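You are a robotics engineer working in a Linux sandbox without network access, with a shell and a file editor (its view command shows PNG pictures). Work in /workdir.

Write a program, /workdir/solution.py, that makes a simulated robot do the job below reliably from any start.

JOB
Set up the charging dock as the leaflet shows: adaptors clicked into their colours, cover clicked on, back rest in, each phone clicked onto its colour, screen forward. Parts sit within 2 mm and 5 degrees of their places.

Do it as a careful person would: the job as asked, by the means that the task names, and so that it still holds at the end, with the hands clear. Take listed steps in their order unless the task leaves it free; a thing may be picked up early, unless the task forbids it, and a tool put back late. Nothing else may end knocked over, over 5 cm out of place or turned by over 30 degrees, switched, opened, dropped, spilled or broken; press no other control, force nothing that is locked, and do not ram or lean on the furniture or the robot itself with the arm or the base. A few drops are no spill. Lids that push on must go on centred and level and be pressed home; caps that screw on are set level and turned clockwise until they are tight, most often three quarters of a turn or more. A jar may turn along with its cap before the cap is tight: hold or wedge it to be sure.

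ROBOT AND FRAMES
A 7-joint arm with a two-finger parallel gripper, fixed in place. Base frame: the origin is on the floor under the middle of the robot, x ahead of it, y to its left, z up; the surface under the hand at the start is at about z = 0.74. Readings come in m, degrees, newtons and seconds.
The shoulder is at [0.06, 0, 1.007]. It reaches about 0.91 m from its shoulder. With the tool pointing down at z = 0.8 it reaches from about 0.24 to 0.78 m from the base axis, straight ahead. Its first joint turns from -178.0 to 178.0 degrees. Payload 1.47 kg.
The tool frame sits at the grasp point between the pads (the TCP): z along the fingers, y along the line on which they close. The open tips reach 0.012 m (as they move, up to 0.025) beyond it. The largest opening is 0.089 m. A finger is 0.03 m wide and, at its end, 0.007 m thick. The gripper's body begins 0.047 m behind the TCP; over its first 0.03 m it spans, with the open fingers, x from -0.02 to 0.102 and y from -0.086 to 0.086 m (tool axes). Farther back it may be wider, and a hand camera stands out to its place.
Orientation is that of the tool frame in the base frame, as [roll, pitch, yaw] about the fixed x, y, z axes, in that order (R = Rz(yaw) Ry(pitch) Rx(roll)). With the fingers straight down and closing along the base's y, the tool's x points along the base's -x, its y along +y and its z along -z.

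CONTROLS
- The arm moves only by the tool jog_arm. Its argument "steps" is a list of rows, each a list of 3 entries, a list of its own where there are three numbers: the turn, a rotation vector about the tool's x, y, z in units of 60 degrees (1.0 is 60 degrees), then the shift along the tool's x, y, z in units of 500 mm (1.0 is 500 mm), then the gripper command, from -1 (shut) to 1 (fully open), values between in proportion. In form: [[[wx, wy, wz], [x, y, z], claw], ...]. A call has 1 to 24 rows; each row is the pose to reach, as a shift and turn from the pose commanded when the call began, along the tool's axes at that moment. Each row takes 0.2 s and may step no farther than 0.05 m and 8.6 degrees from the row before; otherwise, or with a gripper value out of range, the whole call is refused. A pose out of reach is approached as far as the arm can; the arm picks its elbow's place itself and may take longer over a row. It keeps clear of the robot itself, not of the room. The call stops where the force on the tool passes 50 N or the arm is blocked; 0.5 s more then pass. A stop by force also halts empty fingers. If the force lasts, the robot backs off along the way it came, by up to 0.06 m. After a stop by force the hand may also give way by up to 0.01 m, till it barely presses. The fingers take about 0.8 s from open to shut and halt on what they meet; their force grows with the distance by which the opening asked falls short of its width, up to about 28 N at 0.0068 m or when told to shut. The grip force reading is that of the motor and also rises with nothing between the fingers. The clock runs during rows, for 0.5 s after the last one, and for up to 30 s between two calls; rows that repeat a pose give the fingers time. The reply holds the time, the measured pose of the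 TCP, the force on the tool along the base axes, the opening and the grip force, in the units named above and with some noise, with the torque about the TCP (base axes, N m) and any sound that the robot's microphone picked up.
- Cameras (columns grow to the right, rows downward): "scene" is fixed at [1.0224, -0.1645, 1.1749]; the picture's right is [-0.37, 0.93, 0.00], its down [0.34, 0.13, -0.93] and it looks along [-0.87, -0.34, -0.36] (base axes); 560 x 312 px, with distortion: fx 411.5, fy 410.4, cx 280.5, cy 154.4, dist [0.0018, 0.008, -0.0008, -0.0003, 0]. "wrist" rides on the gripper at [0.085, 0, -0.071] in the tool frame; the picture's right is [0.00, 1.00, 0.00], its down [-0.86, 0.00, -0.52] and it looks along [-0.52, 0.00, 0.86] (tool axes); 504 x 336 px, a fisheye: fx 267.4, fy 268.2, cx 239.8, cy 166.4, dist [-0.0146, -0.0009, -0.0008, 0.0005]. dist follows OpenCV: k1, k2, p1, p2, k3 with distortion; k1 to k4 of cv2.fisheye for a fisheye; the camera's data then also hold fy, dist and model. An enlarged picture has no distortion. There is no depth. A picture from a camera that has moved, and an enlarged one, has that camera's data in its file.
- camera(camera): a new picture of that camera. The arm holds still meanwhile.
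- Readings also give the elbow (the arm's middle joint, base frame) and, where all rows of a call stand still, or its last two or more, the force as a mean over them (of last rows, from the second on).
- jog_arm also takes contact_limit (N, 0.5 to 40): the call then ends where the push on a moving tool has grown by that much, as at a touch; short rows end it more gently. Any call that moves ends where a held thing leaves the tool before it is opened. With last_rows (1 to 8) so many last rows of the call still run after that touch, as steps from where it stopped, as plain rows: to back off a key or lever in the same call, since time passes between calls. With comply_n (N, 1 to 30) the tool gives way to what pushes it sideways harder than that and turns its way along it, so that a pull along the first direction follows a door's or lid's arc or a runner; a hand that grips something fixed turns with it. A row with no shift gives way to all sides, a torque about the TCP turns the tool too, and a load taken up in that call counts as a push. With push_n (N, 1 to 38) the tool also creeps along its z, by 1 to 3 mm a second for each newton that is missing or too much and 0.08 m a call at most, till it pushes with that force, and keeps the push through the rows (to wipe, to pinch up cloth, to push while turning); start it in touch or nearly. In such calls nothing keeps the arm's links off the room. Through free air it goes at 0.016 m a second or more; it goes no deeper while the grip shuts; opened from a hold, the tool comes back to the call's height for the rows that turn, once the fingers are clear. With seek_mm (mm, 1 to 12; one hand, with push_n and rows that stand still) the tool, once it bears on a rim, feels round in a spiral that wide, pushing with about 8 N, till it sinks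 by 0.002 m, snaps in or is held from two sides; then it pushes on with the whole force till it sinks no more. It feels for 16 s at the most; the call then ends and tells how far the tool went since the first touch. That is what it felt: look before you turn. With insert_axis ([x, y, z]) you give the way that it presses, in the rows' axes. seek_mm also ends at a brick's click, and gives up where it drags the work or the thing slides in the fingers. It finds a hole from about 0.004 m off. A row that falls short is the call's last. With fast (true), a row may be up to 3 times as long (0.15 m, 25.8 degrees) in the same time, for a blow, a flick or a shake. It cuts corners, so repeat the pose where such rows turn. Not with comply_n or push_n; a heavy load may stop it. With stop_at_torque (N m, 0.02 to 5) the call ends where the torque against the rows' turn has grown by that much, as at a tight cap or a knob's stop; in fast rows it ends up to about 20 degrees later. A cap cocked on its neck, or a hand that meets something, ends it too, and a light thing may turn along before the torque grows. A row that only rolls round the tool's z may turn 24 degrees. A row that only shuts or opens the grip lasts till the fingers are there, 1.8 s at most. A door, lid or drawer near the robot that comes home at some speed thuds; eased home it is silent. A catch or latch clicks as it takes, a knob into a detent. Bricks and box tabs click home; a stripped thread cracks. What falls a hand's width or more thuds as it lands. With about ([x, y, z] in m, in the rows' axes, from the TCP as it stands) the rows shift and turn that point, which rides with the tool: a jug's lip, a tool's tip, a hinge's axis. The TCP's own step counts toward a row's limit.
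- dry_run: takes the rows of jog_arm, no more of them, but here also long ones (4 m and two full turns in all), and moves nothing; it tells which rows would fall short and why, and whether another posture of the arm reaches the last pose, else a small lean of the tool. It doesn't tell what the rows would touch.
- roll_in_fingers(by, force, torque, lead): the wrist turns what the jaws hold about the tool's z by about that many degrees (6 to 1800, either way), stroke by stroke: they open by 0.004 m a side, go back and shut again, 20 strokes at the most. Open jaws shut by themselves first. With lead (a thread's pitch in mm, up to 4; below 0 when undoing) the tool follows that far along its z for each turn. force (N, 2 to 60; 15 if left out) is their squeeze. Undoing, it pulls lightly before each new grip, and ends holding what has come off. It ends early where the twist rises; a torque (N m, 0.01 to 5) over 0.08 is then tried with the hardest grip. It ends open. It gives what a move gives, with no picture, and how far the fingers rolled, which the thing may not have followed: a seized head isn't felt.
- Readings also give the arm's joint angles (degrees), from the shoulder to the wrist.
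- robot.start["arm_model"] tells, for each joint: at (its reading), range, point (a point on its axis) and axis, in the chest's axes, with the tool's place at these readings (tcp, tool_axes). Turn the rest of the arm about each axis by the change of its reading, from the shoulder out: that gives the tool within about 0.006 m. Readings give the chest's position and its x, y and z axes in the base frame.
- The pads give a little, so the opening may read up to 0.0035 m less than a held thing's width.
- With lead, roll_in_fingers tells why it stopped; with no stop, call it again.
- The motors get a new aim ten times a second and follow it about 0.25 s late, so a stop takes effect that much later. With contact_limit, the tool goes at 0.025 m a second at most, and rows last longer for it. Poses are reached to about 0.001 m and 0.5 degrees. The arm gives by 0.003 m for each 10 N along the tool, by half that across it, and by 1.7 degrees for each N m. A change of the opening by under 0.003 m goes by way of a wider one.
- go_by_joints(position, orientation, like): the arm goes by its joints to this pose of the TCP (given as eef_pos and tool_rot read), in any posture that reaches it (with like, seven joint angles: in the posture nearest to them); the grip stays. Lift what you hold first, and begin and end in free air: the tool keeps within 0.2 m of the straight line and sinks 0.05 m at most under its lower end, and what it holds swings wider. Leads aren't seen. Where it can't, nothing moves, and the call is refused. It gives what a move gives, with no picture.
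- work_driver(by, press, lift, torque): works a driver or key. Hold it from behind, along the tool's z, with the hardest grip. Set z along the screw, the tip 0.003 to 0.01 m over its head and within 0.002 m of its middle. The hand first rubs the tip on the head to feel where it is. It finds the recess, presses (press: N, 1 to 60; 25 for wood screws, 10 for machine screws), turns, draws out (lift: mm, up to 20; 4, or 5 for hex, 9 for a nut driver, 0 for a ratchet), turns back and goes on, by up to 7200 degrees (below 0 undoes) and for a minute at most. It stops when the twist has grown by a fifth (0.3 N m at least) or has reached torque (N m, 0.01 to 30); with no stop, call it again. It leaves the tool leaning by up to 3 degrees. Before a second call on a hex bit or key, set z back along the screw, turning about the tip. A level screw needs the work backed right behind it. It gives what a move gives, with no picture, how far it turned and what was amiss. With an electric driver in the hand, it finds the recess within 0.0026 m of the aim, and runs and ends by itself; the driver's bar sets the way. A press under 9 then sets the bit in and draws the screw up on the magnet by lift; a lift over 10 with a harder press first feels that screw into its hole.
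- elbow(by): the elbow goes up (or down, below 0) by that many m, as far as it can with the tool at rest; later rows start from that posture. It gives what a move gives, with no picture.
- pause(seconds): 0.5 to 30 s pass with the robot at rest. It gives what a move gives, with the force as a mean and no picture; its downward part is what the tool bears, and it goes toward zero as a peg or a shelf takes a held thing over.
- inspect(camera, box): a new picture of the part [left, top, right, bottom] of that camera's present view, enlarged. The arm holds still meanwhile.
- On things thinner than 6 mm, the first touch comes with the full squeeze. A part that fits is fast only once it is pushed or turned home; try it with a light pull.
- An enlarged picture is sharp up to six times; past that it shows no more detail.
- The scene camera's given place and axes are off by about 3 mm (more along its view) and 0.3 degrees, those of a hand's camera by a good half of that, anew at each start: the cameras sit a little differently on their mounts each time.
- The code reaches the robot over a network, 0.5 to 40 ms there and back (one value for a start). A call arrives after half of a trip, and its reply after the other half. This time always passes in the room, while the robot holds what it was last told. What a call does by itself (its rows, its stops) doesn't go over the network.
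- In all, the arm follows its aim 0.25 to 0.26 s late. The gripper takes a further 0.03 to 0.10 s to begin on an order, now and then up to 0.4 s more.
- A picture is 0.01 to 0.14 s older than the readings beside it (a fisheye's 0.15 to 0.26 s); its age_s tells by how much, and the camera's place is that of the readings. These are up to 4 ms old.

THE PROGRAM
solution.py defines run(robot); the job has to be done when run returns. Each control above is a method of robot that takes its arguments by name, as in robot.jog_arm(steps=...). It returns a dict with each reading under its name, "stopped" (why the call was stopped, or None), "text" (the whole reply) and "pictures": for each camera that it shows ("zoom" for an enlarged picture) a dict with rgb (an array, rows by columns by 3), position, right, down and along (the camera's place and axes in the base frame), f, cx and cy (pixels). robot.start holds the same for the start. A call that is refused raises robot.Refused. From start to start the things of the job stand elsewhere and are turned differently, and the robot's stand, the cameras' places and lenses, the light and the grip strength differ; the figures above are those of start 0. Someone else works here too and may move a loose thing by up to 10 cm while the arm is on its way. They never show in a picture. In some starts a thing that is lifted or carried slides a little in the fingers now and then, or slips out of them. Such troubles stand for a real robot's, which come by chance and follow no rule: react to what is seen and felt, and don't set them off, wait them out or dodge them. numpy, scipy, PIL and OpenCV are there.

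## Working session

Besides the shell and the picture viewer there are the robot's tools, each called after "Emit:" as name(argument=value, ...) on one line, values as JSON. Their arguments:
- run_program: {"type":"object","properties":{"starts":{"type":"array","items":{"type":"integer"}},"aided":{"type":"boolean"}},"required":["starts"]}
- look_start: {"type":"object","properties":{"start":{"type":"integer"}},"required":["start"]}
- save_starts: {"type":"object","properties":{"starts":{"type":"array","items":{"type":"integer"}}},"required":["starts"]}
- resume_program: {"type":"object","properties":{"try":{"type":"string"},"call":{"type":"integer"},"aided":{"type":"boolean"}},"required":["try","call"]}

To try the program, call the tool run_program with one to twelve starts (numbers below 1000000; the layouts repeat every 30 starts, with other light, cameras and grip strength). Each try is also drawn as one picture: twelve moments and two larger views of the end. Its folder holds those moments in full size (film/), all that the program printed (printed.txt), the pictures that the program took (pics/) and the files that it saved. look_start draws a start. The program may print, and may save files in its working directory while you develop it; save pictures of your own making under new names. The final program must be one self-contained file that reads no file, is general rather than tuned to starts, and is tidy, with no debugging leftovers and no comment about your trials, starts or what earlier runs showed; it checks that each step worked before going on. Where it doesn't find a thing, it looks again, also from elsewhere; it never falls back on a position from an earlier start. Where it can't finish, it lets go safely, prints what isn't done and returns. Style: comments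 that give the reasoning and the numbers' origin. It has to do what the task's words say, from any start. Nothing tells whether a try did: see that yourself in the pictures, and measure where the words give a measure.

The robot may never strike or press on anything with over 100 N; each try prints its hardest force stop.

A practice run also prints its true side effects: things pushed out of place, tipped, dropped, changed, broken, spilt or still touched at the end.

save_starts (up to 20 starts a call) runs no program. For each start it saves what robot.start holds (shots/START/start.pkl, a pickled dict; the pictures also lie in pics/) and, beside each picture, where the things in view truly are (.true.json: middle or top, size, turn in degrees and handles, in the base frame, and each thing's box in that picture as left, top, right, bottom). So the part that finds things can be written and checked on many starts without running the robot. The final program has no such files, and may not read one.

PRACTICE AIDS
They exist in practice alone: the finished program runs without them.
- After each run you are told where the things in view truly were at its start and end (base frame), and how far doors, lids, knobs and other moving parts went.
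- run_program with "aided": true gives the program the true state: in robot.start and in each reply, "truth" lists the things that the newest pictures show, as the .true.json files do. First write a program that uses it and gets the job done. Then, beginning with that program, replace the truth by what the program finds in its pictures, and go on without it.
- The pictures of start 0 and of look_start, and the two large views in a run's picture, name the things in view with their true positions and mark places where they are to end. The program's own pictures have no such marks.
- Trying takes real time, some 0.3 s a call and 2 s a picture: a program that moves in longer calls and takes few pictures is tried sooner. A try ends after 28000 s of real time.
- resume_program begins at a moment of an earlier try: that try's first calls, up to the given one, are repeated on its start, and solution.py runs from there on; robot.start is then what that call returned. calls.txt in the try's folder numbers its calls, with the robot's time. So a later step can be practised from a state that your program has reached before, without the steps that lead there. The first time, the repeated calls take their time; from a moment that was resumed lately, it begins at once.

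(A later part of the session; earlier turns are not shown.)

```bash
cd /workdir; cat dev/p2.py
```

```text
# ---------------------------------------------------------------------------- the kit
# Sizes are those of the kit itself, measured in calibrated close-ups to about 0.1 mm.

TABLE_Z = 740.0                    # given; it only guides the first search
BOARD_THICKNESS = 8.0
BOARD = ((-317, -142, -40), (317, 124, -24))           # two of its corners, from the dock
DOCK_HALF = (125.0, 45.0)
DOCK_HEIGHT = 24.0
SOCKETS = {"red": -78.0, "green": 0.0, "blue": 78.0}
LABEL_Y = -33.3
DOCK_LABELS = [Mark((x, LABEL_Y, 0), (25, 7.25), 3.5, colour) for colour, x in SOCKETS.items()]
DOCK_PATCHES = [Mark((x, 0, 0), (14, 9.95), 3.5, colour) for colour, x in SOCKETS.items()]
LEAFLET = shift(0, 150, -DOCK_HEIGHT) @ turn(x=-30)    # it leans back no nearer than this plane

# The cover's yellow stripe, its slot and its three windows.
STRIPE_Y, STRIPE_HALF = -16.3, 112.7
WINDOWS = [Mark((x, 2.2, 7), (9.4, 4.45), 1.0, None, "+x -x -y", within=3) for x in (0, -78, 78)]
STRIPE = Mark((0, STRIPE_Y, 7), (STRIPE_HALF, 1.0), 0.5, "yellow")
COVER_SHAPES = [STRIPE,
                Mark((0, 10.4, 7), (110.3, 2.3), 0.8, "dark", "+y", within=1.5),
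                Mark((0, 10.4, 7), (110.3, 2.3), 0.8, "dark", "+x -x", within=3),
                *WINDOWS]


@dataclass(eq=False)
class Part:
    """One loose part of the kit. Heights on it count from the middle of its body."""

    kind: str
    colour: str
    half: tuple                    # half sizes of its body
    shapes: list                   # the edges by which it is measured
    seat: np.ndarray               # its pose on the dock
    entry: float                   # how deep it sinks into the seat
    push: float                    # about twice the push that takes it home
    stage: tuple                   # where it waits, from the seat, for the last look at the dock
    tips: float                    # the height of the finger tips on it
    lift: float                    # how far it must be free to rise, off its holder and its seat
    stored: float                  # its height over the dock's top while it is unused
    holder: tuple = None           # two corners of the rack or stand that it waits in
    sunk: float = 0.0              # how much of its body that holder hides
    below: float = 0.0             # how far a plug stands out under its body
    above: float = 0.0             # and over it
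    telltales: tuple = ()          # further edges, which tell which way round it lies
    grips: tuple = (0,)            # where along it the fingers may take it
    play: tuple = (5, 5, 0.3, 0.3, 0.3, 5)     # how uncertain its pose is; most stand level
    latches: bool = True
    attempts: int = 0              # how often it has been lowered onto its seat
    fitted: bool = False
    grip: object = None            # the grip by which it was fitted
    pose: np.ndarray = None        # where it was last seen; None while it is missing
    last: np.ndarray = None        # the point where it went missing
    home: np.ndarray = None        # where it was first seen, in its holder

    def __post_init__(self):
        self.name, self.half = f"{self.colour} {self.kind}", np.array(self.half, float)

    def bounds(self, pose, sag=0.0):
        return box(pose, -self.half - [0, 0, self.below + sag], self.half + [0, 0, self.above])

    def corners(self, pose):
        at, half = self.bounds(pose)
        return placed(at, half * list(itertools.product((-1, 1), repeat=3)))


def adaptor(colour):
    return Part("adaptor", colour, (9, 4, 7), [Solid((0, 0, 0), (9, 4, 7), 2, 2.0, 0.7, colour)],
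                shift(SOCKETS[colour], 0, 7), entry=12, push=22, stage=(0, 0, 36), tips=-5, lift=55,
                stored=-3, holder=((-18, -32, -21), (18, 32, -7)), below=12, above=6,
                telltales=(Solid((0, 0, -13), (6, 2.2, 6), 2, 0.8, 0.5, None),))


def cover():
    # It waits behind its seat, where it does not hide the dock's labels. It may lie aslant on
    # the board's edge, and so near other things that its middle cannot be gripped.
    return Part("cover", "dark", (120, 20, 7), COVER_SHAPES, shift(0, -2.2, 7), entry=14, push=18,
                stage=(0, 26, 36), tips=-3.5, lift=65, stored=-19, play=(5, 5, 4, 3, 3, 3),
                grips=(0, *range(-90, 91, 15)),
                telltales=(Solid((0, 0, 0), (120, 20, 7), 2, 1.0, 0.6, "dark"),))


def back_rest():
    # It is taken off its middle, so that the camera sees one end of it in the hand.
    return Part("back rest", "white", (110, 2, 36), [Solid((0, 0, 0), (110, 2, 36), 1, 0.3, 0.2, "white")],
                shift(0, 8.2, 38), entry=12, push=10, stage=(0, 0, 34), tips=-4, lift=65, stored=12,
                holder=((-75, -12, -36), (75, 12, -20)), sunk=16, grips=(-32,), latches=False)


def phone(colour):
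    # It waits in front of its seat, as it ends less than 1 mm from the back rest.
    half = (29.6, 5.3, 61)
    sticker = Mark((0, 30.3, half[1]), (15.5, 6.8), 0.5, "white", face=turn(x=90))
    lens = Mark((16.8, -50, half[1]), (3.4, 3.4), 2.4, "dark", face=turn(x=-90))
    return Part("phone", colour, half, [Solid((0, 0, 0), half, 1, 6.5, 0.9, colour)],
                shift(SOCKETS[colour], 0, 75), entry=6, push=16, stage=(0, -12, 22), tips=19, lift=100,
                stored=40, holder=((-37, -12, -64), (37, 12, -42)), sunk=19, telltales=(sticker, lens))


# ---------------------------------------------------------------------------- first guesses

def dock_guess(view, z):
    """The dock's rough pose from its row of coloured labels on white, or None."""
    spots = {colour: [view.on_level(middle(b), z)[0] for b in blobs(view, colour, 0.35)]
             for colour in SOCKETS}
    painted = np.array([(x, LABEL_Y + y, 0) for x in (-20, -7, 7, 20) for y in (-4.5, 4.5)])
    blank = np.array([(x, y, 0) for x in (-114, -39, 39, 114) for y in (-37, -30, 30)])
    best, best_score = None, 0.35
    for first, second in itertools.combinations(SOCKETS, 2):
        apart = SOCKETS[second] - SOCKETS[first]
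        for p, q in itertools.product(spots[first], spots[second]):
            if abs(norm(q - p) / apart - 1) > 0.12:
                continue
            pose = (shift(*(p + q) / 2) @ turn(z=heading(q - p))
                    @ shift(-(SOCKETS[first] + SOCKETS[second]) / 2, -LABEL_Y))
            score = 0.0
            for colour, x in SOCKETS.items():
                inside, outside = placed(pose, painted + [x, 0, 0]), placed(pose, blank)
                paint = [np.clip(strength(view.sample(view.project(points)), colour), 0, 1)
                         * view.sees(points) for points in (inside, outside)]
                score += paint[0].mean() / 3 - paint[1].mean()
            if score > best_score:
                best, best_score = pose, score
    return best


def cover_guesses(view, z):
    """Rough poses of the cover from its yellow stripe, a thin bright line with the dark body
    on one side; the one with the most of the stripe in sight first."""
    smooth = cv2.GaussianBlur(view.rgb, (0, 0), 0.6)
    yellow = smooth[..., 1] - smooth[..., 2]
    size = 2 * int(2.5 * view.focal[0] / (view.pose[2, 3] - z) + 1.5) + 1
    ridge = cv2.morphologyEx(yellow, cv2.MORPH_TOPHAT, np.ones((size, size), np.uint8))
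    mask = (ridge > 0.13 * np.median(smooth[..., 1])) & (strength(smooth, "yellow") > 0.35)
    if not mask.any():
        return []
    labels = cv2.connectedComponents(mask.astype(np.uint8))[1][mask]
    points = view.on_level(np.argwhere(mask)[:, ::-1].astype(float), z)
    guesses = []
    for k in np.nonzero(np.bincount(labels) >= 20)[0]:
        # A finger may cut the stripe in two, so all that lies on a piece's line is joined to it.
        on_line = labels == k
        for _ in range(2):
            centre = points[on_line].mean(axis=0)
            along = np.linalg.svd(points[on_line] - centre, full_matrices=False)[2][0]
            line = shift(*centre) @ turn(z=heading(along))
            x, y, _ = placed(inv(line), points).T
            on_line = (labels == k) | (np.abs(y) < 2.5) & (np.abs(x) < 2 * STRIPE_HALF)
        x, y = x[on_line], y[on_line]
        if not 60 < np.ptp(x) < 260 or y.std() > 2.5 or any(
                norm(offset(pose, line)[1:3] - [STRIPE_Y, 7]) < 3 for _, pose in guesses):
            continue
        behind = np.array([(t, y - STRIPE_Y, 0) for t in np.quantile(x, np.linspace(0.1, 0.9, 9))
                           for y in (-9, -5, 9.5, 11.5, 16)])
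        light = [view.sample(view.project(placed(line, behind * [1, side, 1]))).max(axis=1).mean()
                 for side in (1, -1)]
        if min(light) > 0.9 * max(light):
            continue
        # Of a stripe that is not seen whole, either end may be a true one.
        middles = [x.min() + STRIPE_HALF, x.max() - STRIPE_HALF]
        for at in [np.mean(middles)] if np.ptp(x) > 2 * STRIPE_HALF - 16 else middles:
            guesses.append((np.ptp(x), line @ shift(at) @ turn(z=180 * np.argmin(light))
                            @ shift(0, -STRIPE_Y, -7)))
    return [pose for _, pose in sorted(guesses, key=lambda guess: -guess[0])]


def regions(view, colour, known=()):
    """The outlines of all that has a part's plain colour. White has no hue, so it is tried at
    three levels of brightness."""
    if colour != "white":
        return blobs(view, colour, 0.33, 15, known)
    dim, bright = np.percentile(strength(view.rgb, "white"), [40, 97])
    return [outline for share in (0.35, 0.55, 0.75)
            for outline in blobs(view, "white", dim + share * (bright - dim), 100, known)]


def match(sightings, points, starts, free, tries):
    """Shifts and turns a body, given by its points, along the free axes until it fills the
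    outlines of the sightings, which are pairs of a view and an outline. The best few starts are
    tried. Gives the mean miss, as a share of the body's size, and the pose."""
    angles = np.linspace(0, 2 * np.pi, 24, endpoint=False)
    directions = np.array([np.cos(angles), np.sin(angles)])
    size = norm(np.ptp(points, axis=0)) / 2

    def errors(pose):
        return np.concatenate([
            ((view.project(placed(pose, points)) @ directions).max(axis=0) - (outline @ directions).max(axis=0) - 0.3)
            / (size * view.per_mm(pose) + 6) for view, outline in sightings])

    results = [(np.inf, starts[0])]
    for start in sorted(starts, key=lambda pose: norm(errors(pose)))[:tries]:
        if np.abs(errors(start)).mean() < 0.3:
            result = least_squares(lambda x: errors(moved(start, x @ np.eye(6)[free])), np.zeros(len(free)),
                                   loss="soft_l1", f_scale=0.03, max_nfev=25)
            results.append((np.abs(result.fun).mean(), moved(start, result.x @ np.eye(6)[free])))
    return min(results, key=lambda result: result[0])


def solid_guesses(view, part, z):
    """Rough poses of an upright, plain-coloured part with its middle at the height z, the
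    likeliest first."""
    points = part.shapes[0].points.copy()
    points[:, 2] = np.maximum(points[:, 2], part.sunk - part.half[2])
    guesses = []
    for outline in regions(view, part.colour):
        centre = shift(*view.on_level(middle(outline), z)[0])
        starts = [centre @ turn(z=yaw) for yaw in range(0, 180, 12)]
        guesses.append(match([(view, outline)], points, starts, free=[0, 1, 5], tries=1))
    return [pose for error, pose in sorted(guesses, key=lambda guess: guess[0]) if error < 0.1]


def crossing(sightings, z):
    """The point nearest to the rays through the outlines' middles; with one ray, at the level z."""
    left, right = 0.001 * np.diag([0, 0, 1.0]), np.array([0, 0, 0.001 * z])
    for view, outline in sightings:
        eye = view.pose[:3, 3]
        ray = view.on_level(middle(outline), z)[0] - eye
        across = np.eye(3) - np.outer(ray, ray) / (ray @ ray)
        left, right = left + across, right + across @ eye
    return np.linalg.solve(left, right)


def attitude(part, sightings, centre, blockers):
    """The pose of a part that lies anyhow, or None. Its outlines leave open which way round a
    plain body lies, and how the cover is turned about its stripe; the finer edges decide."""
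    views = [view for view, _ in sightings]
    if part.kind == "cover":
        starts = [shift(*centre) @ turn(z=yaw) @ shift(*-STRIPE.centre) for yaw in range(0, 180, 10)]
        rough = match(sightings, STRIPE.points, starts, free=[0, 1, 2, 4, 5], tries=1)[1]
        ways = [shift(*STRIPE.centre) @ turn(z=end) @ turn(x=roll) @ shift(*-STRIPE.centre)
                for end in (0, 180) for roll in range(-90, 91, 15)]
    else:
        starts = [shift(*centre) @ turn(*by) for by in Rotation.random(400, 0).as_rotvec(degrees=True)]
        rough = match(sightings, part.shapes[0].points, starts, free=[0, 1, 2, 3, 4, 5], tries=8)[1]
        ways = [turn(*by) for by in 180 * np.eye(4, 3)]

    def support(pose):
        found = [find_edges(view, [*part.shapes, *part.telltales], pose, 1, blockers) for view in views]
        return sum(np.sum(np.abs(misses(view, pose, edges)) < 0.6 * view.per_mm(pose))
                   for view, edges in zip(views, found))

    pose, share = max((fit(views, part.shapes, rough @ way, [4, 4, 4, 8, 8, 8], (3, 1.5, 0.7), blockers)
                       for way in ways), key=lambda result: support(result[0]))
    # A part that lies flat to within the error of all this does lie flat.
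    up = pose[2, :3]
    if norm(up - np.round(up)) * norm(part.half) < 1.5 and np.abs(up).max() > 0.9:
        pose = pose @ turn(*np.degrees(np.cross(np.round(up), up)))
    return pose if share > 0.45 else None
```

```bash
cd /workdir; cat dev/p3.py
```

```text
# ---------------------------------------------------------------------------- the arm

DOWN = turn(x=180)

# From the arm's model: the links from the shoulder to the elbow and on to the wrist, the angle by
# which the forearm's axis dips under the second link, and the wrist's place from the TCP.
UPPER_LINK, LOWER_LINK, FOREARM_DIP = 297.7, 351.2, 12.75
WRIST_BEHIND, WRIST_ASIDE = 247.0, 76.0


def raised(pose, by):
    return shift(z=by) @ pose


def upward(tool):
    """The steepest way up that keeps the pads in their planes."""
    up = np.array([0, 0, 1]) - tool[2, 1] * tool[:3, 1]
    return up / norm(up)


def backed(tool, by):
    return shift(*by * upward(tool)) @ tool


class Arm:
    """The robot's controls, in mm and poses."""

    def __init__(self, robot):
        self.robot, self.claw = robot, 1.0
        self.sound = None          # the last snap or pop that was heard
        self.latched = 0           # the snaps less the pops
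        self.note(robot.start)
        self.shoulder = np.multiply(robot.start["chest position"], 1000) + [60, 0, 0]
        self.lens = robot.start["pictures"]["wrist"]
        self.mount = inv(self.tool) @ View(self.lens).given

    def call(self, control, **arguments):
        """Uses a control and listens: a latch snaps as it takes, and pops as it lets go."""
        try:
            reply = getattr(self.robot, control)(**arguments)
        except self.robot.Refused as refusal:
            raise Setback(f"the robot refused a move ({refusal})") from None
        for line in re.findall(r"^heard.*", reply["text"], re.MULTILINE):
            for sound in re.findall(r"snap|pop", line):
                self.sound, self.latched = sound, self.latched + (1 if sound == "snap" else -1)
        return reply

    def note(self, reply):
        self.reply, self.rested = reply, False
        self.tool = shift(*np.multiply(reply["eef_pos"], 1000))
        self.tool[:3, :3] = Rotation.from_euler("xyz", reply["tool_rot"], degrees=True).as_matrix()
        self.opening = 1000 * reply["grip_width"]
        self.force = np.array(reply.get("mean force", reply["wrist_force"]))
        self.joints = np.array(reply["joint angles"])
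        self.stopped = bool(reply["stopped"]) or "out of reach" in reply["text"]

    # Ways are laid out round the shoulder, as radius, bearing, height, roll and two tilts. The
    # roll is about the last joint's angle, so a straight way in it never crosses that joint's stop.

    def polar(self, tool, near=0.0):
        out = (tool[:3, 3] - self.shoulder)[:2]
        yaw = heading([tool[0, 0] - tool[1, 1], tool[1, 0] + tool[0, 1]])
        roll = near + wrapped(heading(out) - yaw - near)
        return np.r_[norm(out), heading(out), tool[2, 3], roll, offset(turn(z=yaw) @ DOWN, tool)[3:5]]

    def here(self):
        return self.polar(self.tool, self.joints[6])

    def tool_at(self, place):
        radius, bearing, z, roll, *tilts = place
        return (shift(*self.shoulder[:2], z) @ turn(z=bearing) @ shift(radius) @ turn(z=-roll)
                @ DOWN @ turn(*tilts))

    def way(self, start, end, step):
        """Tool poses from one polar place to another, at most step mm and 7.5 degrees apart."""
        change = end - start
        length = norm([change[0], np.radians(change[1]) * max(start[0], end[0]), change[2]])
        angle = abs(change[1] - change[3]) + norm(change[4:])
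        count = int(max(length / step, angle / min(step, 7.5))) + 1
        return np.array([self.tool_at(place) for place in np.linspace(start, end, count + 1)[1:]])

    def reaches(self, tools, spare=9):
        """Whether the arm gets to all these poses with its elbow upright. spare is the stretch
        to be left over, in mm; the room left at the other limits grows with it."""
        tools = np.asarray(tools)
        axis = tools[:, :3, 2]
        forearm = behind = tools[:, :3, 3] - WRIST_BEHIND * axis - self.shoulder
        # The wrist lies aside of the tool's axis toward the forearm, which depends on it in turn.
        for _ in range(5):
            aside = np.cross(axis, np.cross(forearm, axis))
            wrist = behind - WRIST_ASIDE * aside / norm(aside, axis=1, keepdims=True)
            stretch, out = norm(wrist, axis=1), norm(wrist[:, :2], axis=1, keepdims=True)
            fold = (LOWER_LINK ** 2 + stretch ** 2 - UPPER_LINK ** 2) / (2 * LOWER_LINK * stretch)
            slope = np.arcsin(wrist[:, 2] / stretch) - np.arccos(np.clip(fold, -1, 1)) - np.radians(FOREARM_DIP)
            forearm = np.column_stack([np.cos(slope)[:, None] * wrist[:, :2] / out, np.sin(slope)])
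        under = np.column_stack([np.sin(slope)[:, None] * wrist[:, :2] / out, -np.cos(slope)])
        roll = heading([np.sum(aside * tools[:, :3, k], axis=1) for k in (0, 1)])
        return bool(stretch.max() < UPPER_LINK + LOWER_LINK - spare
                    and stretch.min() > 180 + 10 * spare                   # clear of the robot's column
                    and np.abs(roll).max() < 175 - 2.5 * spare             # the last joint's stop
                    and np.sum(axis * under, axis=1).min() > spare / 40)   # the wrist stays bent down

    def jog(self, tools, **options):
        steps = np.round([offset(self.tool, tool) for tool in tools], 4)
        rows = [[(step[3:] / 60).tolist(), (step[:3] / 500).tolist(), self.claw] for step in steps]
        self.note(self.call("jog_arm", steps=rows, **options))

    def follow(self, tools, **options):
        """Goes along the poses; tells whether it came through without being stopped."""
        for first in range(0, len(tools), 24):
            self.jog(tools[first:first + 24], **options)
            if self.stopped:
                return False
        return True

    def untwist(self):
        """The arm picks its elbow's place itself and may drift toward its joints' stops. It is
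        set upright in steps of 30 degrees, during which the tool strays by a few mm only."""
        before = np.inf
        while 20 < abs(self.joints[2]) < before - 5:
            before = abs(self.joints[2])
            bearing = heading(placed(self.tool, (0, 0, -WRIST_BEHIND)) - self.shoulder)
            twist = np.array([wrapped(self.joints[0] - bearing), 0, self.joints[2], 0, 0, 0, 0])
            like = self.joints - twist * min(1, 30 / np.abs(twist).max())
            try:
                self.note(self.call("go_by_joints", position=self.reply["eef_pos"],
                                    orientation=self.reply["tool_rot"], like=like.tolist()))
            except Setback:
                return             # there is no room for it here; it is tried again further on

    def roll_to(self, roll):
        """Turns the hand where it is, with the fingers straight down."""
        self.follow(self.way(self.here(), np.r_[self.here()[:3], roll, 0, 0], 36))

    def glide(self, goal, step=15.0, **options):
        """A short move straight to the goal."""
        here = self.here()
        return self.follow(self.way(here, self.polar(goal, here[3]), step), **options)

    def nudge(self, by):
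        """A small shift along the base's axes; the two still rows give a mean force."""
        self.jog([shift(*by) @ self.tool] * 3)

    def creep(self, goal, start, point):
        """Brings a point that rides with the tool exactly to its goal, coming from start (a shift
        off the goal); tells whether nothing was in the way. The arm lands up to 1 mm off, at
        random. So the steps are short, and each corrects less than the one before, which
        averages those errors out."""
        start = np.array(start, float)
        for _ in range(4):
            if not self.glide(shift(*start) @ goal, 8, contact_limit=4):
                return False
            if norm(offset(self.tool, goal)[3:]) < 0.3:
                break
        for left, gain in ((1, 1), (0.75, 0.7), (0.5, 0.4), (0.25, 0.3), (0, 0.5), (0, 0.5), (0, 0.5)):
            error = placed(goal, point) + left * start - placed(self.tool, point)
            if left == 0 and norm(error[:2]) < 0.6:
                break
            self.jog([shift(*gain * error - min(left, 0.25) * start) @ self.tool], contact_limit=4)
            if self.stopped:
                return False
        return True

    def open_to(self, opening):
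        self.claw = 2 * opening / FULL_OPENING - 1
        self.jog([self.tool])

    def rest(self):
        """The hand camera's pictures are up to 0.26 s old, and the arm lags as much again."""
        if not self.rested:
            self.note(self.call("pause", seconds=0.6))
            self.rested = True

    def look(self, points=None):
        """A picture by the hand camera: the whole of it, or enlarged (up to six times, 84
        pixels) on these points."""
        self.rest()
        if points is None:
            picture = self.call("camera", camera="wrist")["pictures"]["wrist"]
        else:
            lens = View(self.lens, self.tool, self.mount)
            pixels = np.clip(lens.project(points), 0, lens.size)
            side = np.clip(1.15 * np.ptp(pixels, axis=0).max() + 16, 84, lens.size.min())
            corner = np.clip(middle(pixels) - side / 2, 0, lens.size - side)
            frame = [int(edge) for edge in (*corner, *(corner + side))]
            picture = self.call("inspect", camera="wrist", box=frame)["pictures"]["zoom"]
        return View(picture, self.tool, self.mount, self.opening)
```

```bash
cd /workdir; head -c 29000 dev/p4.py
```

```text
# ---------------------------------------------------------------------------- the workplace

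MARGIN = 11.0                      # room left on fast ways: rough places, cut corners, the arm's lag
SLIDE = 12.0                       # how far a carried part may slide down in the fingers unnoticed
GUARD = 4.0                        # well over the force's noise, and under half of what drags the board


class Bench:
    """What is known of the workplace, and the ways of finding it out and moving about in it."""

    def __init__(self, arm):
        self.arm = arm
        self.adaptors = [adaptor(colour) for colour in SOCKETS]
        self.cover, self.back_rest = cover(), back_rest()
        # The camera mostly rides on the red side, so that side stays free for longest.
        self.phones = [phone(colour) for colour in reversed(SOCKETS)]
        self.parts = [*self.adaptors, self.cover, self.back_rest, *self.phones]
        self.calibrated = False
        self.dock = None
        self.board = None          # the dock's frame as it first stood; the holders stay there
        self.held = None           # the part in the hand
        self.hold = None           # its pose in the tool's frame
        self.grip = None           # how it was taken
        self.sag = SLIDE           # the room that is left under it for sliding

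    def where(self, part):
        if part is self.held:
            return self.arm.tool @ self.hold
        return self.dock @ part.seat if part.fitted else part.pose

    def bodies(self, *without):
        return [part.bounds(self.where(part)) for part in self.parts
                if part not in without and self.where(part) is not None]

    def dock_box(self):
        return box(self.dock, (-DOCK_HALF[0], -DOCK_HALF[1], -DOCK_HEIGHT), (*DOCK_HALF, 0))

    def obstacles(self, without=None):
        # A missing part may stand anywhere, so the table counts as that much higher.
        table = max([-DOCK_HEIGHT - BOARD_THICKNESS] + [
            part.stored + part.half[2] + part.above for part in self.parts if self.where(part) is None])
        return [box(self.board, (-2000, -2000, -500), (2000, 2000, table)),
                box(self.board, *BOARD),
                box(self.board @ LEAFLET, (-220, 0, 0), (220, 150, 330)),
                self.dock_box(),
                *(box(part.home, *part.holder) for part in self.parts
                  if part.home is not None and part.holder),
                *self.bodies(without, self.held)]

    def clear(self, tools, margin=MARGIN, opening=None, without=None, sag=True):
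        """Whether the hand, with what it holds, stays that far from the room at these poses."""
        moving = hand_boxes(self.arm.opening if opening is None else opening)
        if self.held:
            moving.append(self.held.bounds(self.hold, self.sag * sag))
        poses = np.concatenate([np.asarray(tools) @ at for at, _ in moving])
        halves = np.repeat([half for _, half in moving], len(tools), axis=0)
        return all(gaps(poses, halves, thing).min() > margin for thing in self.obstacles(without))

    def clear_above(self, place):
        """The lowest polar place straight above this one that is well clear of the room."""
        places = [place + [0, 0, rise, 0, 0, 0] for rise in range(0, 250, 5)]
        return next((p for p in places if self.clear([self.arm.tool_at(p)], MARGIN + 1)), places[-1])

    def route(self, goal):
        """The legs of the lowest free way to the goal, or None: straight up, across, straight
        down. Where the arm is too short for that, the way across is drawn in toward it."""
        arm = self.arm
        start, end = arm.here(), arm.polar(goal)
        if not arm.reaches([goal], 7):
            return None
        out, over = self.clear_above(start), self.clear_above(end)
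        if not self.clear(arm.way(over, end, 10), 2, sag=False):
            return None
        detours = itertools.product(range(0, 320, 20), (0, 50, 100, 160))
        for rise, inward in sorted(detours, key=lambda detour: detour[0] + detour[1] / 3):
            level = min(out[2], over[2]) + rise
            high = [np.r_[p[0] - inward, p[1], max(p[2], level), p[3:]] for p in (out, over)]
            stops = [out, *high, over]
            across = np.vstack([arm.way(a, b, 10) for a, b in zip(stops, stops[1:])])
            if arm.reaches(across, 5) and self.clear(across):
                stops = [start, *high, end] if inward == 0 else [start, *stops, end]
                step = 12 if self.held else 36
                return [arm.way(a, b, step) for a, b in zip(stops, stops[1:]) if norm(b - a) > 0.5]
        return None

    def travel(self, *goals):
        """Goes to the first of the goals to which there is a free way. A part may slide in the
        fingers at any time, so it is carried under a force guard, and higher once it has touched."""
        legs = next((legs for legs in map(self.route, goals) if legs is not None), None)
        if legs is None:
            raise Setback("there is no free way")
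        for piece in (piece for leg in legs for piece in np.array_split(leg, len(leg) // 16 + 1)):
            if not self.arm.follow(piece, **({"contact_limit": GUARD} if self.held else {})):
                self.sag = min(self.sag + SLIDE, 3 * SLIDE)
                raise Setback("the arm was stopped on its way")
            if self.clear([self.arm.tool]):
                self.arm.untwist()

    def aim(self, target, distance, yaw, lean):
        """Points the hand camera at the target, with the hand turned by yaw from the dock; a
        lean of 31 degrees makes it look straight down. Where that is too far or too near, the
        hand swings about the target, toward the shoulder or away from it."""
        tool = turn(z=heading(self.dock[:, 0]) + yaw) @ DOWN @ turn(y=lean)
        tool = shift(*(target - placed(tool @ self.arm.mount, (0, 0, distance)))) @ tool
        pivot = shift(*target) @ turn(z=heading(target - self.arm.shoulder))
        self.travel(*(raised(pivot @ turn(y=-swing) @ inv(pivot) @ tool, rise)
                      for swing in sorted(range(-30, 46, 5), key=abs) for rise in (0, 25, 50)))

    # ------------------------------------------------------------------------ the dock

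    def dock_marks(self):
        """The labels, and the patches that nothing covers yet."""
        return DOCK_LABELS + [patch for patch, part in zip(DOCK_PATCHES, self.adaptors)
                              if not part.fitted]

    def look_at_dock(self):
        return self.arm.look(placed(self.dock, np.vstack([m.points for m in self.dock_marks()])))

    def measure_dock(self, reaches=(3, 1.5, 0.7)):
        """Renews the dock's place from a picture; tells whether it was seen there."""
        height = 0.2 if self.calibrated else 5
        pose, share = fit([self.look_at_dock()], self.dock_marks(), self.dock,
                          [4, 4, height, 0.05, 0.05, 2], reaches, self.bodies())
        if share > 0.55:
            self.dock = shift(*pose[:2, 3], self.dock[2, 3]) @ turn(z=heading(pose[:, 0]))
        return share > 0.55

    def spot_dock(self):
        """The dock's rough pose. Nothing is known of the room yet, so the hand only turns where it is."""
        arm, z = self.arm, TABLE_Z + BOARD_THICKNESS + DOCK_HEIGHT
        guess = dock_guess(View(arm.call("camera", camera="scene")["pictures"]["scene"]), z)
        for roll in (np.clip(arm.here()[3], -120, 120), 110, 55, 0, -55, -110):
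            arm.roll_to(roll)
            arm.untwist()
            guess = dock_guess(arm.look(), z) if guess is None else guess
            if guess is not None:
                self.dock = self.board = guess
                return
        raise Setback("the dock is not to be seen")

    def find_dock(self):
        """Looks for the dock from above, around where it was last seen."""
        around = self.dock
        for x, y in ((0, -30), (-80, -100), (80, -100)):
            self.aim(placed(around, (x, y, 0)), 330, 180, 20)
            guess = dock_guess(self.arm.look(), around[2, 3])
            if guess is not None:
                self.dock = guess
                if self.measure_dock((8, 5, 3, 1.5, 0.7)):
                    return
                self.dock = around
        raise Setback("the dock is not to be seen")

    def calibrate(self):
        """The camera sits some 2 mm off its given place. Three views of the dock's marks with
        the hand turned and leant differently tell that error apart from the dock's own place."""
        self.spot_dock()
        self.find_dock()
        arm, marks, views = self.arm, self.dock_marks(), []
        for yaw, lean in ((180, 31), (90, 0), (0, 10)):
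            self.aim(placed(self.dock, (0, -15, 0)), 255, yaw, lean)
            views.append(self.look_at_dock())

        def errors(by):
            for view in views:
                view.mount = moved(arm.mount, by[:6])
            return np.concatenate([misses(view, moved(self.dock, by[6:]), found)
                                   for view, found in zip(views, edges)])

        x = np.zeros(12)
        for reach in (6, 4, 2, 1, 0.6):
            edges = [find_edges(view, marks, moved(self.dock, x[6:]), reach) for view in views]
            x = robust_solve(errors, x, [3, 3, 3, 0.3, 0.3, 0.3, 9, 9, 9, 0.02, 0.02, 3], reach, 1.3)
            on_edge = np.mean(np.abs(errors(x)) < 1)
        if on_edge < 0.75:
            raise Setback("the views of the dock disagree")
        arm.mount = moved(arm.mount, x[:6])
        self.dock = self.board = moved(self.dock, x[6:])
        self.calibrated = True

    # ------------------------------------------------------------------------ the loose parts

    def guesses(self, view, part):
        """Rough poses that the picture suggests for a part, off the dock and the leaflet."""
        z = self.board[2, 3] + part.stored
        if part is self.cover:
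            poses = cover_guesses(view, z + part.half[2])
        else:
            # These parts look alike both ways round, but for a phone's screen (see find_screens).
            poses = [pose @ turn(z=180 * (pose[:, 0] @ self.board[:, 0] < 0))
                     for pose in solid_guesses(view, part, z)]
        return [pose for pose in poses
                if np.any(np.abs(offset(self.dock, pose)[:2]) > DOCK_HALF)
                and offset(self.board, pose)[1] < LEAFLET[1, 3]
                and norm(offset(self.board, pose)[:2]) < 520]

    def lose(self, part):
        part.last, part.pose = self.where(part)[:3, 3], None
        self.held = None if part is self.held else self.held

    def measure(self, part, guess, reaches):
        """A part's pose by an enlarged picture, or None if it does not stand near the guess."""
        view = self.arm.look(part.corners(guess))
        blockers = self.bodies(part) + ([box(guess, *part.holder)] if part.sunk else [])
        pose, share = fit([view], part.shapes, guess, part.play, reaches, blockers)
        return pose if share > 0.45 else None

    def survey(self, wanted):
        """Looks down on the room round the dock, and from further places while a part is missing."""
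        wanted = [part for part in wanted if part.pose is None]
        for x, y, yaw in ((-130, -55, 90), (150, -55, 90), (0, -200, 180), (-260, 20, 180),
                          (240, -130, 180), (-220, -180, 180), (0, 50, 180)):
            missing = [part for part in wanted if part.pose is None]
            if not missing:
                break
            self.aim(placed(self.board, (x, y, 0)), 330, yaw, 25)
            self.arm.open_to(FULL_OPENING)
            view = self.arm.look()
            for part in missing:
                for guess in self.guesses(view, part)[:3]:
                    if part.pose is None:
                        part.pose = self.measure(part, guess, (8, 4, 2, 1))
                part.home = part.pose if part.home is None else part.home
        self.find_screens([part for part in wanted if part in self.phones and part.pose is not None])

    def find_screens(self, phones):
        """Looks at the phones from the front: a screen is dark, a back has the case's colour."""
        if phones:
            centre = np.mean([part.pose[:3, 3] for part in phones], axis=0)
            self.aim(centre - 170 * self.board[:3, 1], 280, 180, 31)
            view = self.arm.look()
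        for part in phones:
            face = [(x, -part.half[1], z) for x in (-16, 0, 16) for z in (0, 12, 24, 36)]
            colours = view.sample(view.project(placed(part.pose, face)))
            if np.median(strength(colours, part.colour)) > 0.6:
                part.pose = part.pose @ turn(z=180)

    def sight(self, view, part, near):
        """The outline of a part that lies anyhow within 200 mm of a point, or None. For the
        cover it is that of its stripe."""
        if part is self.cover:
            guesses = sorted(cover_guesses(view, near[2]), key=lambda pose: norm(pose[:3, 3] - near))
            outlines = [view.project(placed(pose, STRIPE.points)) for pose in guesses[:1]]
        else:
            known = [placed(self.dock, mark.points) for mark in DOCK_LABELS + DOCK_PATCHES
                     if mark.look == part.colour]
            known += [other.corners(self.where(other)) for other in self.parts
                      if other.colour == part.colour and self.where(other) is not None]
            outlines = regions(view, part.colour, known)
        best, best_span = None, 0.6 * np.median(part.half)
        for outline in outlines:
            points = view.on_level(outline, near[2])
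            span = norm(np.ptp(points, axis=0)) / 2
            if (best_span < span < 2 * norm(part.half) and norm(middle(points) - near) < 200
                    and placed(inv(self.board), middle(points))[1] < LEAFLET[1, 3]):
                best, best_span = outline, span
        return best

    def locate(self, part):
        """Finds a part that has fallen or been moved, in whatever way it now lies, by enlarged
        pictures from above and from three sides."""
        arm, sightings = self.arm, []
        centre = np.r_[part.last[:2], self.board[2, 3] - DOCK_HEIGHT / 2]
        around = norm(part.half) + part.below + 4
        for roll, lean in ((-90, 31), (-140, -10), (0, 0), (150, -20)):
            yaw = heading(centre - arm.shoulder) - heading(self.dock[:, 0]) - roll
            self.aim(centre, max(250, 2.6 * around), yaw, lean)
            arm.open_to(FULL_OPENING)
            view = arm.look()
            outline = self.sight(view, part, centre)
            spot = centre if outline is None else view.on_level(middle(outline), centre[2])
            view = arm.look(spot + around * np.r_[np.eye(3), -np.eye(3)])
            outline = self.sight(view, part, centre)
            if outline is not None:
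                sightings.append((view, outline))
                centre = crossing(sightings, centre[2])
        # The outlines are truer now that the height is known. A false one may be among them.
        sightings = [(view, self.sight(view, part, centre)) for view, _ in sightings]
        sightings = [sighting for sighting in sightings if sighting[1] is not None]
        for count in range(len(sightings), 1, -1):
            for some in itertools.combinations(sightings, count):
                part.pose = attitude(part, some, crossing(some, centre[2]), [self.dock_box(), *self.bodies(part)])
                if part.pose is not None:
                    return


# ---------------------------------------------------------------------------- the job

TRIES = 15
LIGHT_PUSH = 7.0                   # clearly a touch, yet too little to drag the loose dock
PAD = np.array([(x, 0, -z) for x in np.arange(-14.25, 15, 1.5) for z in np.arange(0.75, 24, 1.5)])


@dataclass
class Grip:
    tool: np.ndarray               # the tool's pose in the part's frame
    width: float                   # how thick the part is between the pads
    opening: float                 # how wide the fingers come and go
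    hover: float                   # how far they back off to be clear of it
    goal: np.ndarray = None        # where it is to be set down, if not in its seat


class Job(Bench):

    def feasible(self, part, grip, tools):
        """Whether the hand, open or shut, has room and reach at these poses."""
        return self.arm.reaches(tools) and all(
            self.clear(tools, 0.8, opening, part) for opening in (grip.width, grip.opening))

    def plan_grip(self, part, pose):
        """The plainest grip from above that suits both the pose and the part's seat, or None.
        Far places need the wrist leant toward the robot."""
        width, hover = 2 * part.half[1], part.half[2] + part.above - part.tips + 18
        choices = itertools.product((0, 180), (0, 10, 20, 25, 30, 35), part.grips)
        for flip, lean, along in sorted(choices, key=lambda c: c[0] / 20 + c[1] + abs(c[2]) / 2):
            # A leant finger is moved over so that its low corner still lies on the part.
            tips = part.tips + FINGER_HALF_WIDTH * np.sin(np.radians(lean))
            grip = Grip(turn(z=flip) @ shift(along - lean / 5, 0, tips) @ turn(z=180) @ DOWN
                        @ turn(y=lean) @ shift(z=-tip_reach(width)), width, width + 16, hover)
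            tools = [raised(end @ grip.tool, rise) for end in (pose, self.dock @ part.seat)
                     for rise in np.linspace(0, part.lift, 4)]
            if tilt(pose) < 30 and self.feasible(part, grip, tools):
                return grip
        return None

    def usable(self, part, grip, pose):
        """Whether a part at this pose can be taken or let go by the grip."""
        tool = pose @ grip.tool
        return (tilt(tool) > 115 and self.feasible(part, grip, [backed(tool, by) for by in (0, 15, 35)])
                and self.clear([raised(backed(tool, 35), by) for by in range(0, 120, 15)], 2.5, grip.opening, part))

    def any_grips(self, part, pose, righting=False):
        """The usable grips of a part that lies anyhow, the firmest first; with righting, only
        those that can also hold it upright. The table allows leans from -38 (the camera is then
        low) to 60."""
        centre, half = part.bounds(np.eye(4))
        grips = []
        for axis, side in itertools.product(range(3), (1, -1)):
            closing, width = side * np.eye(3)[axis], 2 * half[axis]
            down = pose[2, axis] * np.eye(3)[axis] - pose[2, :3]
            if norm(down) < 0.68 or width > FULL_OPENING - 16:
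                continue
            # End to end, an adaptor is held by its plug and its tongue, which are thinner.
            frame, face = (centre.copy(), part.half * 0.6) if axis == 2 else (np.eye(4), part.half)
            frame[:3, :3] = np.column_stack([np.cross(closing, down) / norm(down), closing, down / norm(down)])
            for along, lean, aside, depth in itertools.product(
                    (0, 0.4, -0.4), (0, 15, -15, 30, -30, 52, 60), (0, 7, -7, 12.5, -12.5), (8, 5, 3, 1.5, -2.5)):
                tips = shift(*along * face * frame[:3, 0]) @ frame @ turn(y=lean) @ shift(aside, 0, depth)
                bearing = np.all(np.abs(placed(tips, PAD) - frame[:3, 3]) < face, axis=1).mean()
                for room in (16, 7) if bearing > 0.03 and (tilt(tips) > 115 or not righting) else ():
                    grips.append((min(bearing, 0.3) * room * (1 - abs(along)) - abs(lean) / 1e3,
                                  Grip(tips @ shift(z=-tip_reach(width)), width, width + room, 35)))
        return [grip for _, grip in sorted(grips, key=lambda rated: -rated[0]) if self.usable(part, grip, pose)]

    def spots(self, part, stances):
        """Poses in these stances, as seen from the shoulder, where the board or the table before
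        it has room for the part and the fingers; the nearest first."""
        poses, (_, board, *others) = [], self.obstacles(part)
        for x, y in itertools.product(range(-220, 221, 55), (-250, -190, -120, -85, -20, 45)):
            beside = y < BOARD[0][1]
            point = placed(self.board, (x, y, -DOCK_HEIGHT - BOARD_THICKNESS * beside))
            for stance in stances:
                pose = shift(*point) @ turn(z=heading(point - self.arm.shoulder)) @ stance
                pose = raised(pose, point[2] - part.corners(pose)[:, 2].min())
                at, half = part.bounds(pose)
                if all(gaps(at[None], half[None], other)[0] > 22 for other in others + [board] * beside):
                    poses.append(pose)
        return sorted(poses, key=lambda pose: norm((pose - part.pose)[:2, 3]))

    def plan_move(self, part, grips, goals):
        return next((replace(grip, goal=goal) for grip in grips for goal in goals
                     if self.usable(part, grip, goal)), None)

    def plan_detour(self, part):
        """A grip that takes an awkwardly lying part to a free spot: upright if the hand can turn
        it that far, else laid so that the next grip can. The hand leans furthest across the
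        arm's plane and well away from the shoulder. The cover is let go on one edge instead, and
        settles by itself."""
        quarters = [turn(z=yaw) for yaw in (0, 180, 90, -90)]
        grips = self.any_grips(part, part.pose)
        upright = [goal for goal in self.spots(part, quarters)[:48] if self.plan_grip(part, goal)]
        grip = self.plan_move(part, grips, upright)
        if grip or not grips:
            return grip
        if part is self.cover:
            aslant = [yaw @ turn(x=roll) for yaw in quarters for roll in (45, -45)]
            return self.plan_move(part, grips, self.spots(part, aslant)[:80])
        lying = max((turn(x=-90) @ face for face in quarters), key=lambda stance: stance[2] @ part.pose[2])
        for goal in self.spots(part, [turn(z=yaw) @ lying for yaw in (-15, 195, 5, 175)]):
            grip = norm((goal[:3, 3] - self.arm.shoulder)[:2]) > 430 and self.plan_move(part, grips, [goal])
            if grip and self.plan_move(part, self.any_grips(part, goal, righting=True), upright):
                return grip
        return None

    def pushes(self, part):
        """The free pushes for a part, those that leave it the most room first. It runs straightest
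        when pushed square to a side. A long part would spin if pushed otherwise, and a leaning one
        would topple if pushed far across."""
        at, half = part.bounds(raised(part.pose, 2))
        bottom = part.corners(part.pose)[:, 2].min()
        others = [thing for thing in self.obstacles(part) if thing[0][2, 3] + thing[1][2] > bottom + 2]
        if half.max() > 50:
            choices = [(90, 27), (270, 27), *itertools.product((0, 180), (45, 27))]
        else:
            choices = itertools.product(np.arange(0, 360, 22.5), (45, 27))
        rated = []
        for angle, length in choices:
            push = placed(turn(z=heading(at[:, np.argmax(half)]) + angle), (length, 0, 0))
            swept = np.array([shift(*share * push) @ at for share in np.linspace(0, 1, 5)])
            room = np.min([gaps(swept, np.tile(half, (5, 1)), other) for other in others], axis=0)
            if room.min() > min(room[0], 1) - 1:
                rated.append((min(room[-1], 25) + length / 9 - 8 * abs(np.sin(np.radians(2 * angle))), push))
        return [push for _, push in sorted(rated, key=lambda entry: -entry[0])]

    def beside(self, part, way):
        """Poses of the shut fingers just behind a part that is to be pushed this way. Their flat
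        side leads if there is room for it, as their back has a step that a part may jam under."""
        corners = part.corners(part.pose)
        heights = np.arange(corners[:, 2].min() + 2.5, corners[:, 2].max() - 5, 4)
        for height, swing, aside, yaw in itertools.product(heights, (0, 15, 30), (0, 8, -8), (0, 180, 90, -90)):
            foot = shift(*corners[:, :2].mean(axis=0), height)
            pivot = foot @ turn(z=heading(foot[:3, 3] - self.arm.shoulder))
            tool = foot @ turn(z=heading(way)) @ shift(y=aside) @ turn(z=yaw) @ DOWN @ shift(z=-tip_reach(0))
            tool = raised(pivot @ turn(y=-swing) @ inv(pivot) @ tool, FINGER_HALF_WIDTH * np.sin(np.radians(swing)))
            starts = (shift(*-(np.ptp(corners @ way) / 2 + back) * way) @ tool for back in range(4, 26, 2))
            yield from itertools.islice((start for start in starts if self.clear([start], 1.5, 0)), 1)

    def hooked(self, part, way):
        """Poses of the shut fingers with one corner in a window of the level cover, which can so
        be drawn off a wall. Leant by 20 degrees along the way, the corner sinks in by 2.3 mm."""
        windows = WINDOWS if part is self.cover and tilt(part.pose) < 15 else []
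        for window, lean, yaw in itertools.product(windows, (25, -25), (90, -90)):
            tool = turn(z=heading(way)) @ turn(y=20) @ turn(z=yaw) @ DOWN @ turn(y=lean)
            tips = placed(tool, list(itertools.product((-15, 15), (-7.5, 7.5), [tip_reach(0)])))
            yield shift(*placed(part.pose, window.centre - [0, 0, 2.5]) + 2 * way - tips[tips[:, 2].argmin()]) @ tool

    def plan_shove(self, part):
        """A pose of the shut fingers at a part, their push from there, and how that move is
        guarded: a push ends at a touch, while a hook is kept pressed in."""
        for push in self.pushes(part):
            way = push / norm(push)
            for starts, guard in ((self.beside(part, way), {"contact_limit": 6}),
                                  (self.hooked(part, way), {"push_n": 2})):
                for start in starts:
                    tools = [raised(start, 30), *(shift(*share * push) @ start for share in np.linspace(0, 1, 5))]
                    if self.arm.reaches(tools) and self.clear(tools, 0.8, 0, part):
                        return start, push, guard
        raise Setback("it can be neither gripped nor pushed")

    def grasp(self, part, grip):
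        """Shuts the fingers on a part. If it is bound for its seat, it is first measured once
        more from just above."""
        arm = self.arm
        arm.open_to(grip.opening)
        self.travel(backed(self.where(part) @ grip.tool, grip.hover))
        pose = self.where(part)
        if not part.fitted and grip.goal is None:
            self.lose(part)
            pose = part.pose = self.measure(part, pose, (5, 3, 1.5, 0.7))
            if pose is None:
                raise Setback("it is not where it was")

        tool = pose @ grip.tool
        arm.glide(backed(tool, grip.hover - 10))
        if not arm.creep(tool, 10 * upward(tool), (0, 0, tip_reach(grip.width))):
            self.lose(part)
            raise Setback("the fingers met something")
        arm.open_to(0)
        # The pads have centred and squared it; what is left of the arm's error stays in the hold.
        self.held, self.grip, self.sag = part, grip, SLIDE
        self.hold = inv(moved(grip.tool, offset(tool, arm.tool) * [1, 0, 1, 0, 1, 0]))
        self.check_hold()

    def holding(self):
        """The opening tells whether the part is still there; soft pads may read 3.5 mm less."""
        if self.held and not -min(3.5, self.grip.width / 2) < self.arm.opening - self.grip.width < 1.5:
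            self.lose(self.held)
            self.arm.open_to(self.grip.opening)
        return self.held is not None

    def check_hold(self):
        if not self.holding():
            raise Setback("it is not between the fingers")

    def measure_hold(self):
        """Looks whether the part has slid in the fingers. The camera sees it poorly there, so
        only clear changes count."""
        part, pose = self.held, self.where(self.held)
        view = self.arm.look(part.corners(pose))
        self.check_hold()
        fits = [fit([view], part.shapes, raised(pose, -slide), [1, 0.2, 1.5, 0.2, 1, 0.2], (2, 1, 0.6))
                for slide in np.arange(0, part.half[2] - part.tips, 3)]
        seen, share = max(fits, key=lambda result: result[1])
        if share > max(0.55, fits[0][1] + 0.1):
            change = offset(pose, seen)
        else:
            change = offset(pose, fits[0][0]) * (fits[0][1] > 0.55)
        self.hold = moved(self.hold, change * (np.abs(change) > [1.8, np.inf, 2.8, np.inf, 1.5, np.inf]))

    def push_home(self, unloaded, found=False):
        """Lowers the held part in small steps that give way to side forces; tells whether it went
        home. Unless the seat is known to be found, the whole push is used only well inside it."""
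        arm, part = self.arm, self.held
        seat_z = (self.dock @ part.seat)[2, 3]
        for _ in range(25):
            self.check_hold()
            load, height = arm.force - unloaded, self.where(part)[2, 3] - seat_z
            home = arm.sound == "snap" if part.latches else height < part.entry / 2
            inside = found or height < part.entry - 2
            if home:
                enough = LIGHT_PUSH if part.latches else 3
```

```bash
cd /workdir; tail -c +29001 dev/p4.py
```

```text
.0
            else:
                enough = part.push if inside else LIGHT_PUSH
            if load[2] > enough or height < -6:
                break
            # The arm gives by 0.15 mm for each newton across it; the readings are good to 1 N.
            arm.nudge((*0.3 * (load[:2] - np.clip(load[:2], -1, 1)), -2.5))
        # The push is eased to 4 N, so that the hand does not spring down as it lets go. A pull,
        # though, would undo the click.
        arm.nudge((0, 0, 0.45 * (load[2] - 4)))
        return home

    def insert(self, part):
        arm = self.arm
        # A part that slides as it is lifted may not have left its holder at all.
        arm.glide(arm.tool_at(self.clear_above(arm.here())), 12)
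        self.measure_hold()
        self.travel(self.dock @ shift(*part.stage) @ part.seat @ inv(self.hold))
        self.measure_hold()
        if not self.measure_dock():
            self.find_dock()
            raise Setback("the dock was not where it had been")

        # A later attempt lines up higher, in case the part hangs lower than it was seen to.
        part.attempts += 1
        height = part.entry + (3 if part.attempts == 1 else 3 + SLIDE)
        goal = self.dock @ part.seat @ inv(self.hold)
        foot = placed(self.hold, (0, 0, -part.half[2] - part.below))
        # A phone comes from the front, so as not to brush the back rest.
        forward = -self.dock[:3, 1] * (part in self.phones)
        if not arm.creep(shift(*0.3 * forward) @ raised(goal, height), 4 * forward + (0, 0, 10), foot):
            raise Setback("it met something over its seat")
        arm.nudge((0, 0, 0))
        unloaded, arm.sound = arm.force, None
        arm.glide(raised(arm.tool, -height - 1), 2, contact_limit=3)
        if self.push_home(unloaded):
            return
        # Missing the seat once may be chance; if it happens again, the hand feels for it.
        if part.attempts > 1:
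            arm.jog([arm.tool] * 2, push_n=LIGHT_PUSH + 1, seek_mm=3, insert_axis=(-arm.tool[2, :3]).tolist())
            arm.glide(shift(*placed(arm.tool, foot) - placed(goal, foot)) @ goal, 2)
            if self.push_home(unloaded, found=True):
                return
        raise Setback("it did not go home")

    def let_go(self):
        arm, part = self.arm, self.held
        part.pose, self.held = self.where(part), None
        arm.open_to(self.grip.opening)
        arm.glide(backed(arm.tool, self.grip.hover))

    def set_down(self, pose, height):
        """Brings the held part to that height over a pose, lowers it till it stands, lets go."""
        tool = pose @ inv(self.hold)
        self.travel(raised(tool, height))
        self.arm.glide(raised(tool, -3), 2, contact_limit=2)
        self.check_hold()
        self.let_go()

    def fetch(self, part):
        if part.pose is None and part.last is not None:
            # The mishap may have moved the dock. If the part hides it, it is taken to have stayed.
            with contextlib.suppress(Setback):
                self.find_dock()
            self.check_phones()
            self.locate(part)
        self.survey([part])
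        if part.pose is None:
            raise Setback("it is not to be seen")
        grip = self.plan_grip(part, part.pose) or self.plan_detour(part)
        if grip is None:
            self.shove(part)
            raise Setback("there was no free grip")
        self.grasp(part, grip)

    def shove(self, part):
        """Pushes a part that offers no grip toward more room, with the shut fingers. They leave
        upward, so that a leaning part falls where it is."""
        arm, (start, push, guard) = self.arm, self.plan_shove(part)
        arm.open_to(0)
        self.travel(raised(start, 30))
        self.lose(part)
        arm.creep(start, (0, 0, 10), (0, 0, tip_reach(0)))
        arm.follow([arm.tool] * 4 + [shift(*share * push) @ arm.tool for share in np.linspace(0, 1, 16)], **guard)
        arm.glide(shift(*-0.1 * push) @ raised(arm.tool, 15), 5)

    def install(self, part):
        self.arm.rest()
        if not self.holding():
            self.fetch(part)
        if self.grip.goal is not None:
            self.set_down(self.grip.goal, 20)
            self.lose(part)
            raise Setback("it first had to be set right")
        self.insert(part)
        part.fitted, part.grip = True, self.grip
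        self.let_go()

    def unlatched(self):
        """A pop tells that a latch has let go, but not which."""
        return self.arm.latched < sum(part.fitted and part.latches for part in self.parts)

    def check_phones(self):
        """After a pop, the fitted phones are looked at from the front. One that has been knocked
        out of its seat is a loose part again."""
        phones = [part for part in self.phones if part.fitted]
        if not phones or not self.unlatched():
            return
        self.aim(placed(self.dock, (0, -130, 40)), 280, 180, 31)
        self.arm.open_to(0)
        self.measure_dock()
        seen = {part: self.measure(part, self.where(part), (3, 1.5, 0.7)) for part in phones}
        for part, pose in seen.items():
            if pose is None or norm(offset(self.where(part), pose)[:3]) > 3:
                self.lose(part)
                part.fitted = False
                self.locate(part)

    def mend(self, kind):
        """After a pop, the parts of this kind are pushed home again, the last one first, until
        one snaps. If none does, they all were home."""
        self.check_phones()
        for part in reversed(self.parts):
            if self.unlatched() and part.fitted and part.latches and part.kind == kind:
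                self.grasp(part, part.grip)
                self.arm.nudge((0, 0, 0))
                self.arm.sound = None
                self.push_home(self.arm.force)
                self.let_go()
                if self.arm.sound == "pop":
                    raise Setback("a latch has let go")
        self.arm.latched = sum(part.fitted and part.latches for part in self.parts)

    def lean_of_rest(self):
        """How far the back rest's top stands behind its place. Seen from just behind its plane,
        its white rear edge shows against the dark cover."""
        rest = self.back_rest
        rear = Mark((0, 0, rest.half[2]), rest.half[:2], 5, "white", "+y")
        self.aim(placed(self.dock @ rest.seat, (0, 4, rest.half[2])), 220, 180, 25)
        if not self.measure_dock():
            self.find_dock()
            raise Setback("the dock was not where it had been")
        seat = self.dock @ rest.seat
        view = self.arm.look(placed(seat, rear.points))
        pixels = find_edges(view, [rear], seat @ shift(y=2), 3.2, self.bodies(rest))[1]
        pixels = pixels[np.isfinite(pixels[:, 0])]
        if len(pixels) < 15:
            raise Setback("it is not to be seen")
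        return np.median(placed(inv(seat), view.on_level(pixels, seat[2, 3] + rest.half[2]))[:, 1]) - rest.half[1]

    def set_rest_upright(self):
        """The back rest is loose in its slot. Brushed by a phone, it tips back by 3 degrees and
        stays so, with its middle 2 mm off. The shut fingers then bring its top forward from
        behind, till it falls upright by itself."""
        arm, rest = self.arm, self.back_rest
        if self.lean_of_rest() < 2.3:
            return
        arm.open_to(0)
        # The finger's edge comes between two phones, 6 mm under the top. The hand leans back as
        # far as the arm's length allows, which keeps its knuckles off the phones.
        edge, back = (-FINGER_HALF_WIDTH, 0, tip_reach(0)), self.dock[:3, 1]
        tools = [self.dock @ rest.seat @ shift(x, rest.half[1], rest.half[2] - 6) @ turn(z=90) @ DOWN
                 @ turn(y=-lean) @ inv(shift(*edge)) for lean in (10, 6, 2) for x in (-39, 39)]
        tool = next((tool for tool in tools if self.route(shift(*12 * back) @ tool)), tools[-1])
        self.travel(shift(*12 * back) @ tool)
        arm.creep(shift(*1.3 * back) @ tool, 8 * back, edge)
        arm.glide(shift(*12 * back) @ tool)
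        raise Setback("it leant back")

    def persist(self, name, step, *arguments):
        """Repeats a step until it works."""
        for attempt in range(TRIES):
            try:
                return step(*arguments)
            except Setback as setback:
                print(f"{name}, attempt {attempt + 1}: {setback}")
        raise Setback(f"{name}: no success in {TRIES} attempts")

    def work(self):
        self.persist("dock", self.calibrate)
        self.persist("survey", self.survey, self.parts)
        # A phone that is knocked out of its seat comes up once more.
        for _ in range(TRIES):
            part = next((part for part in self.parts if not part.fitted), None)
            if part is None:
                return
            self.persist(part.name, self.install, part)
            self.persist(part.name, self.mend, part.kind)
            if all(part.fitted for part in self.parts):
                self.persist(self.back_rest.name, self.set_rest_upright)
                self.persist("phones", self.mend, "phone")
        raise Setback("the phones do not stay in their seats")

    def withdraw(self):
        """Sets down what the hand holds where it came from, and lifts the hand clear."""
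        if self.holding() and self.held.fitted:
            self.let_go()
        elif self.held:
            self.set_down(self.held.pose, self.held.lift)
        if self.dock is not None:
            self.arm.glide(self.arm.tool_at(self.clear_above(self.arm.here())))


def run(robot):
    job = Job(Arm(robot))
    try:
        job.work()
    except Setback as setback:
        print(f"Gave up. {setback}")
        print("Not fitted:", ", ".join(part.name for part in job.parts if not part.fitted) or "nothing")
    try:
        job.withdraw()
    except Setback as setback:
        print(f"The hand could not withdraw: {setback}")
```

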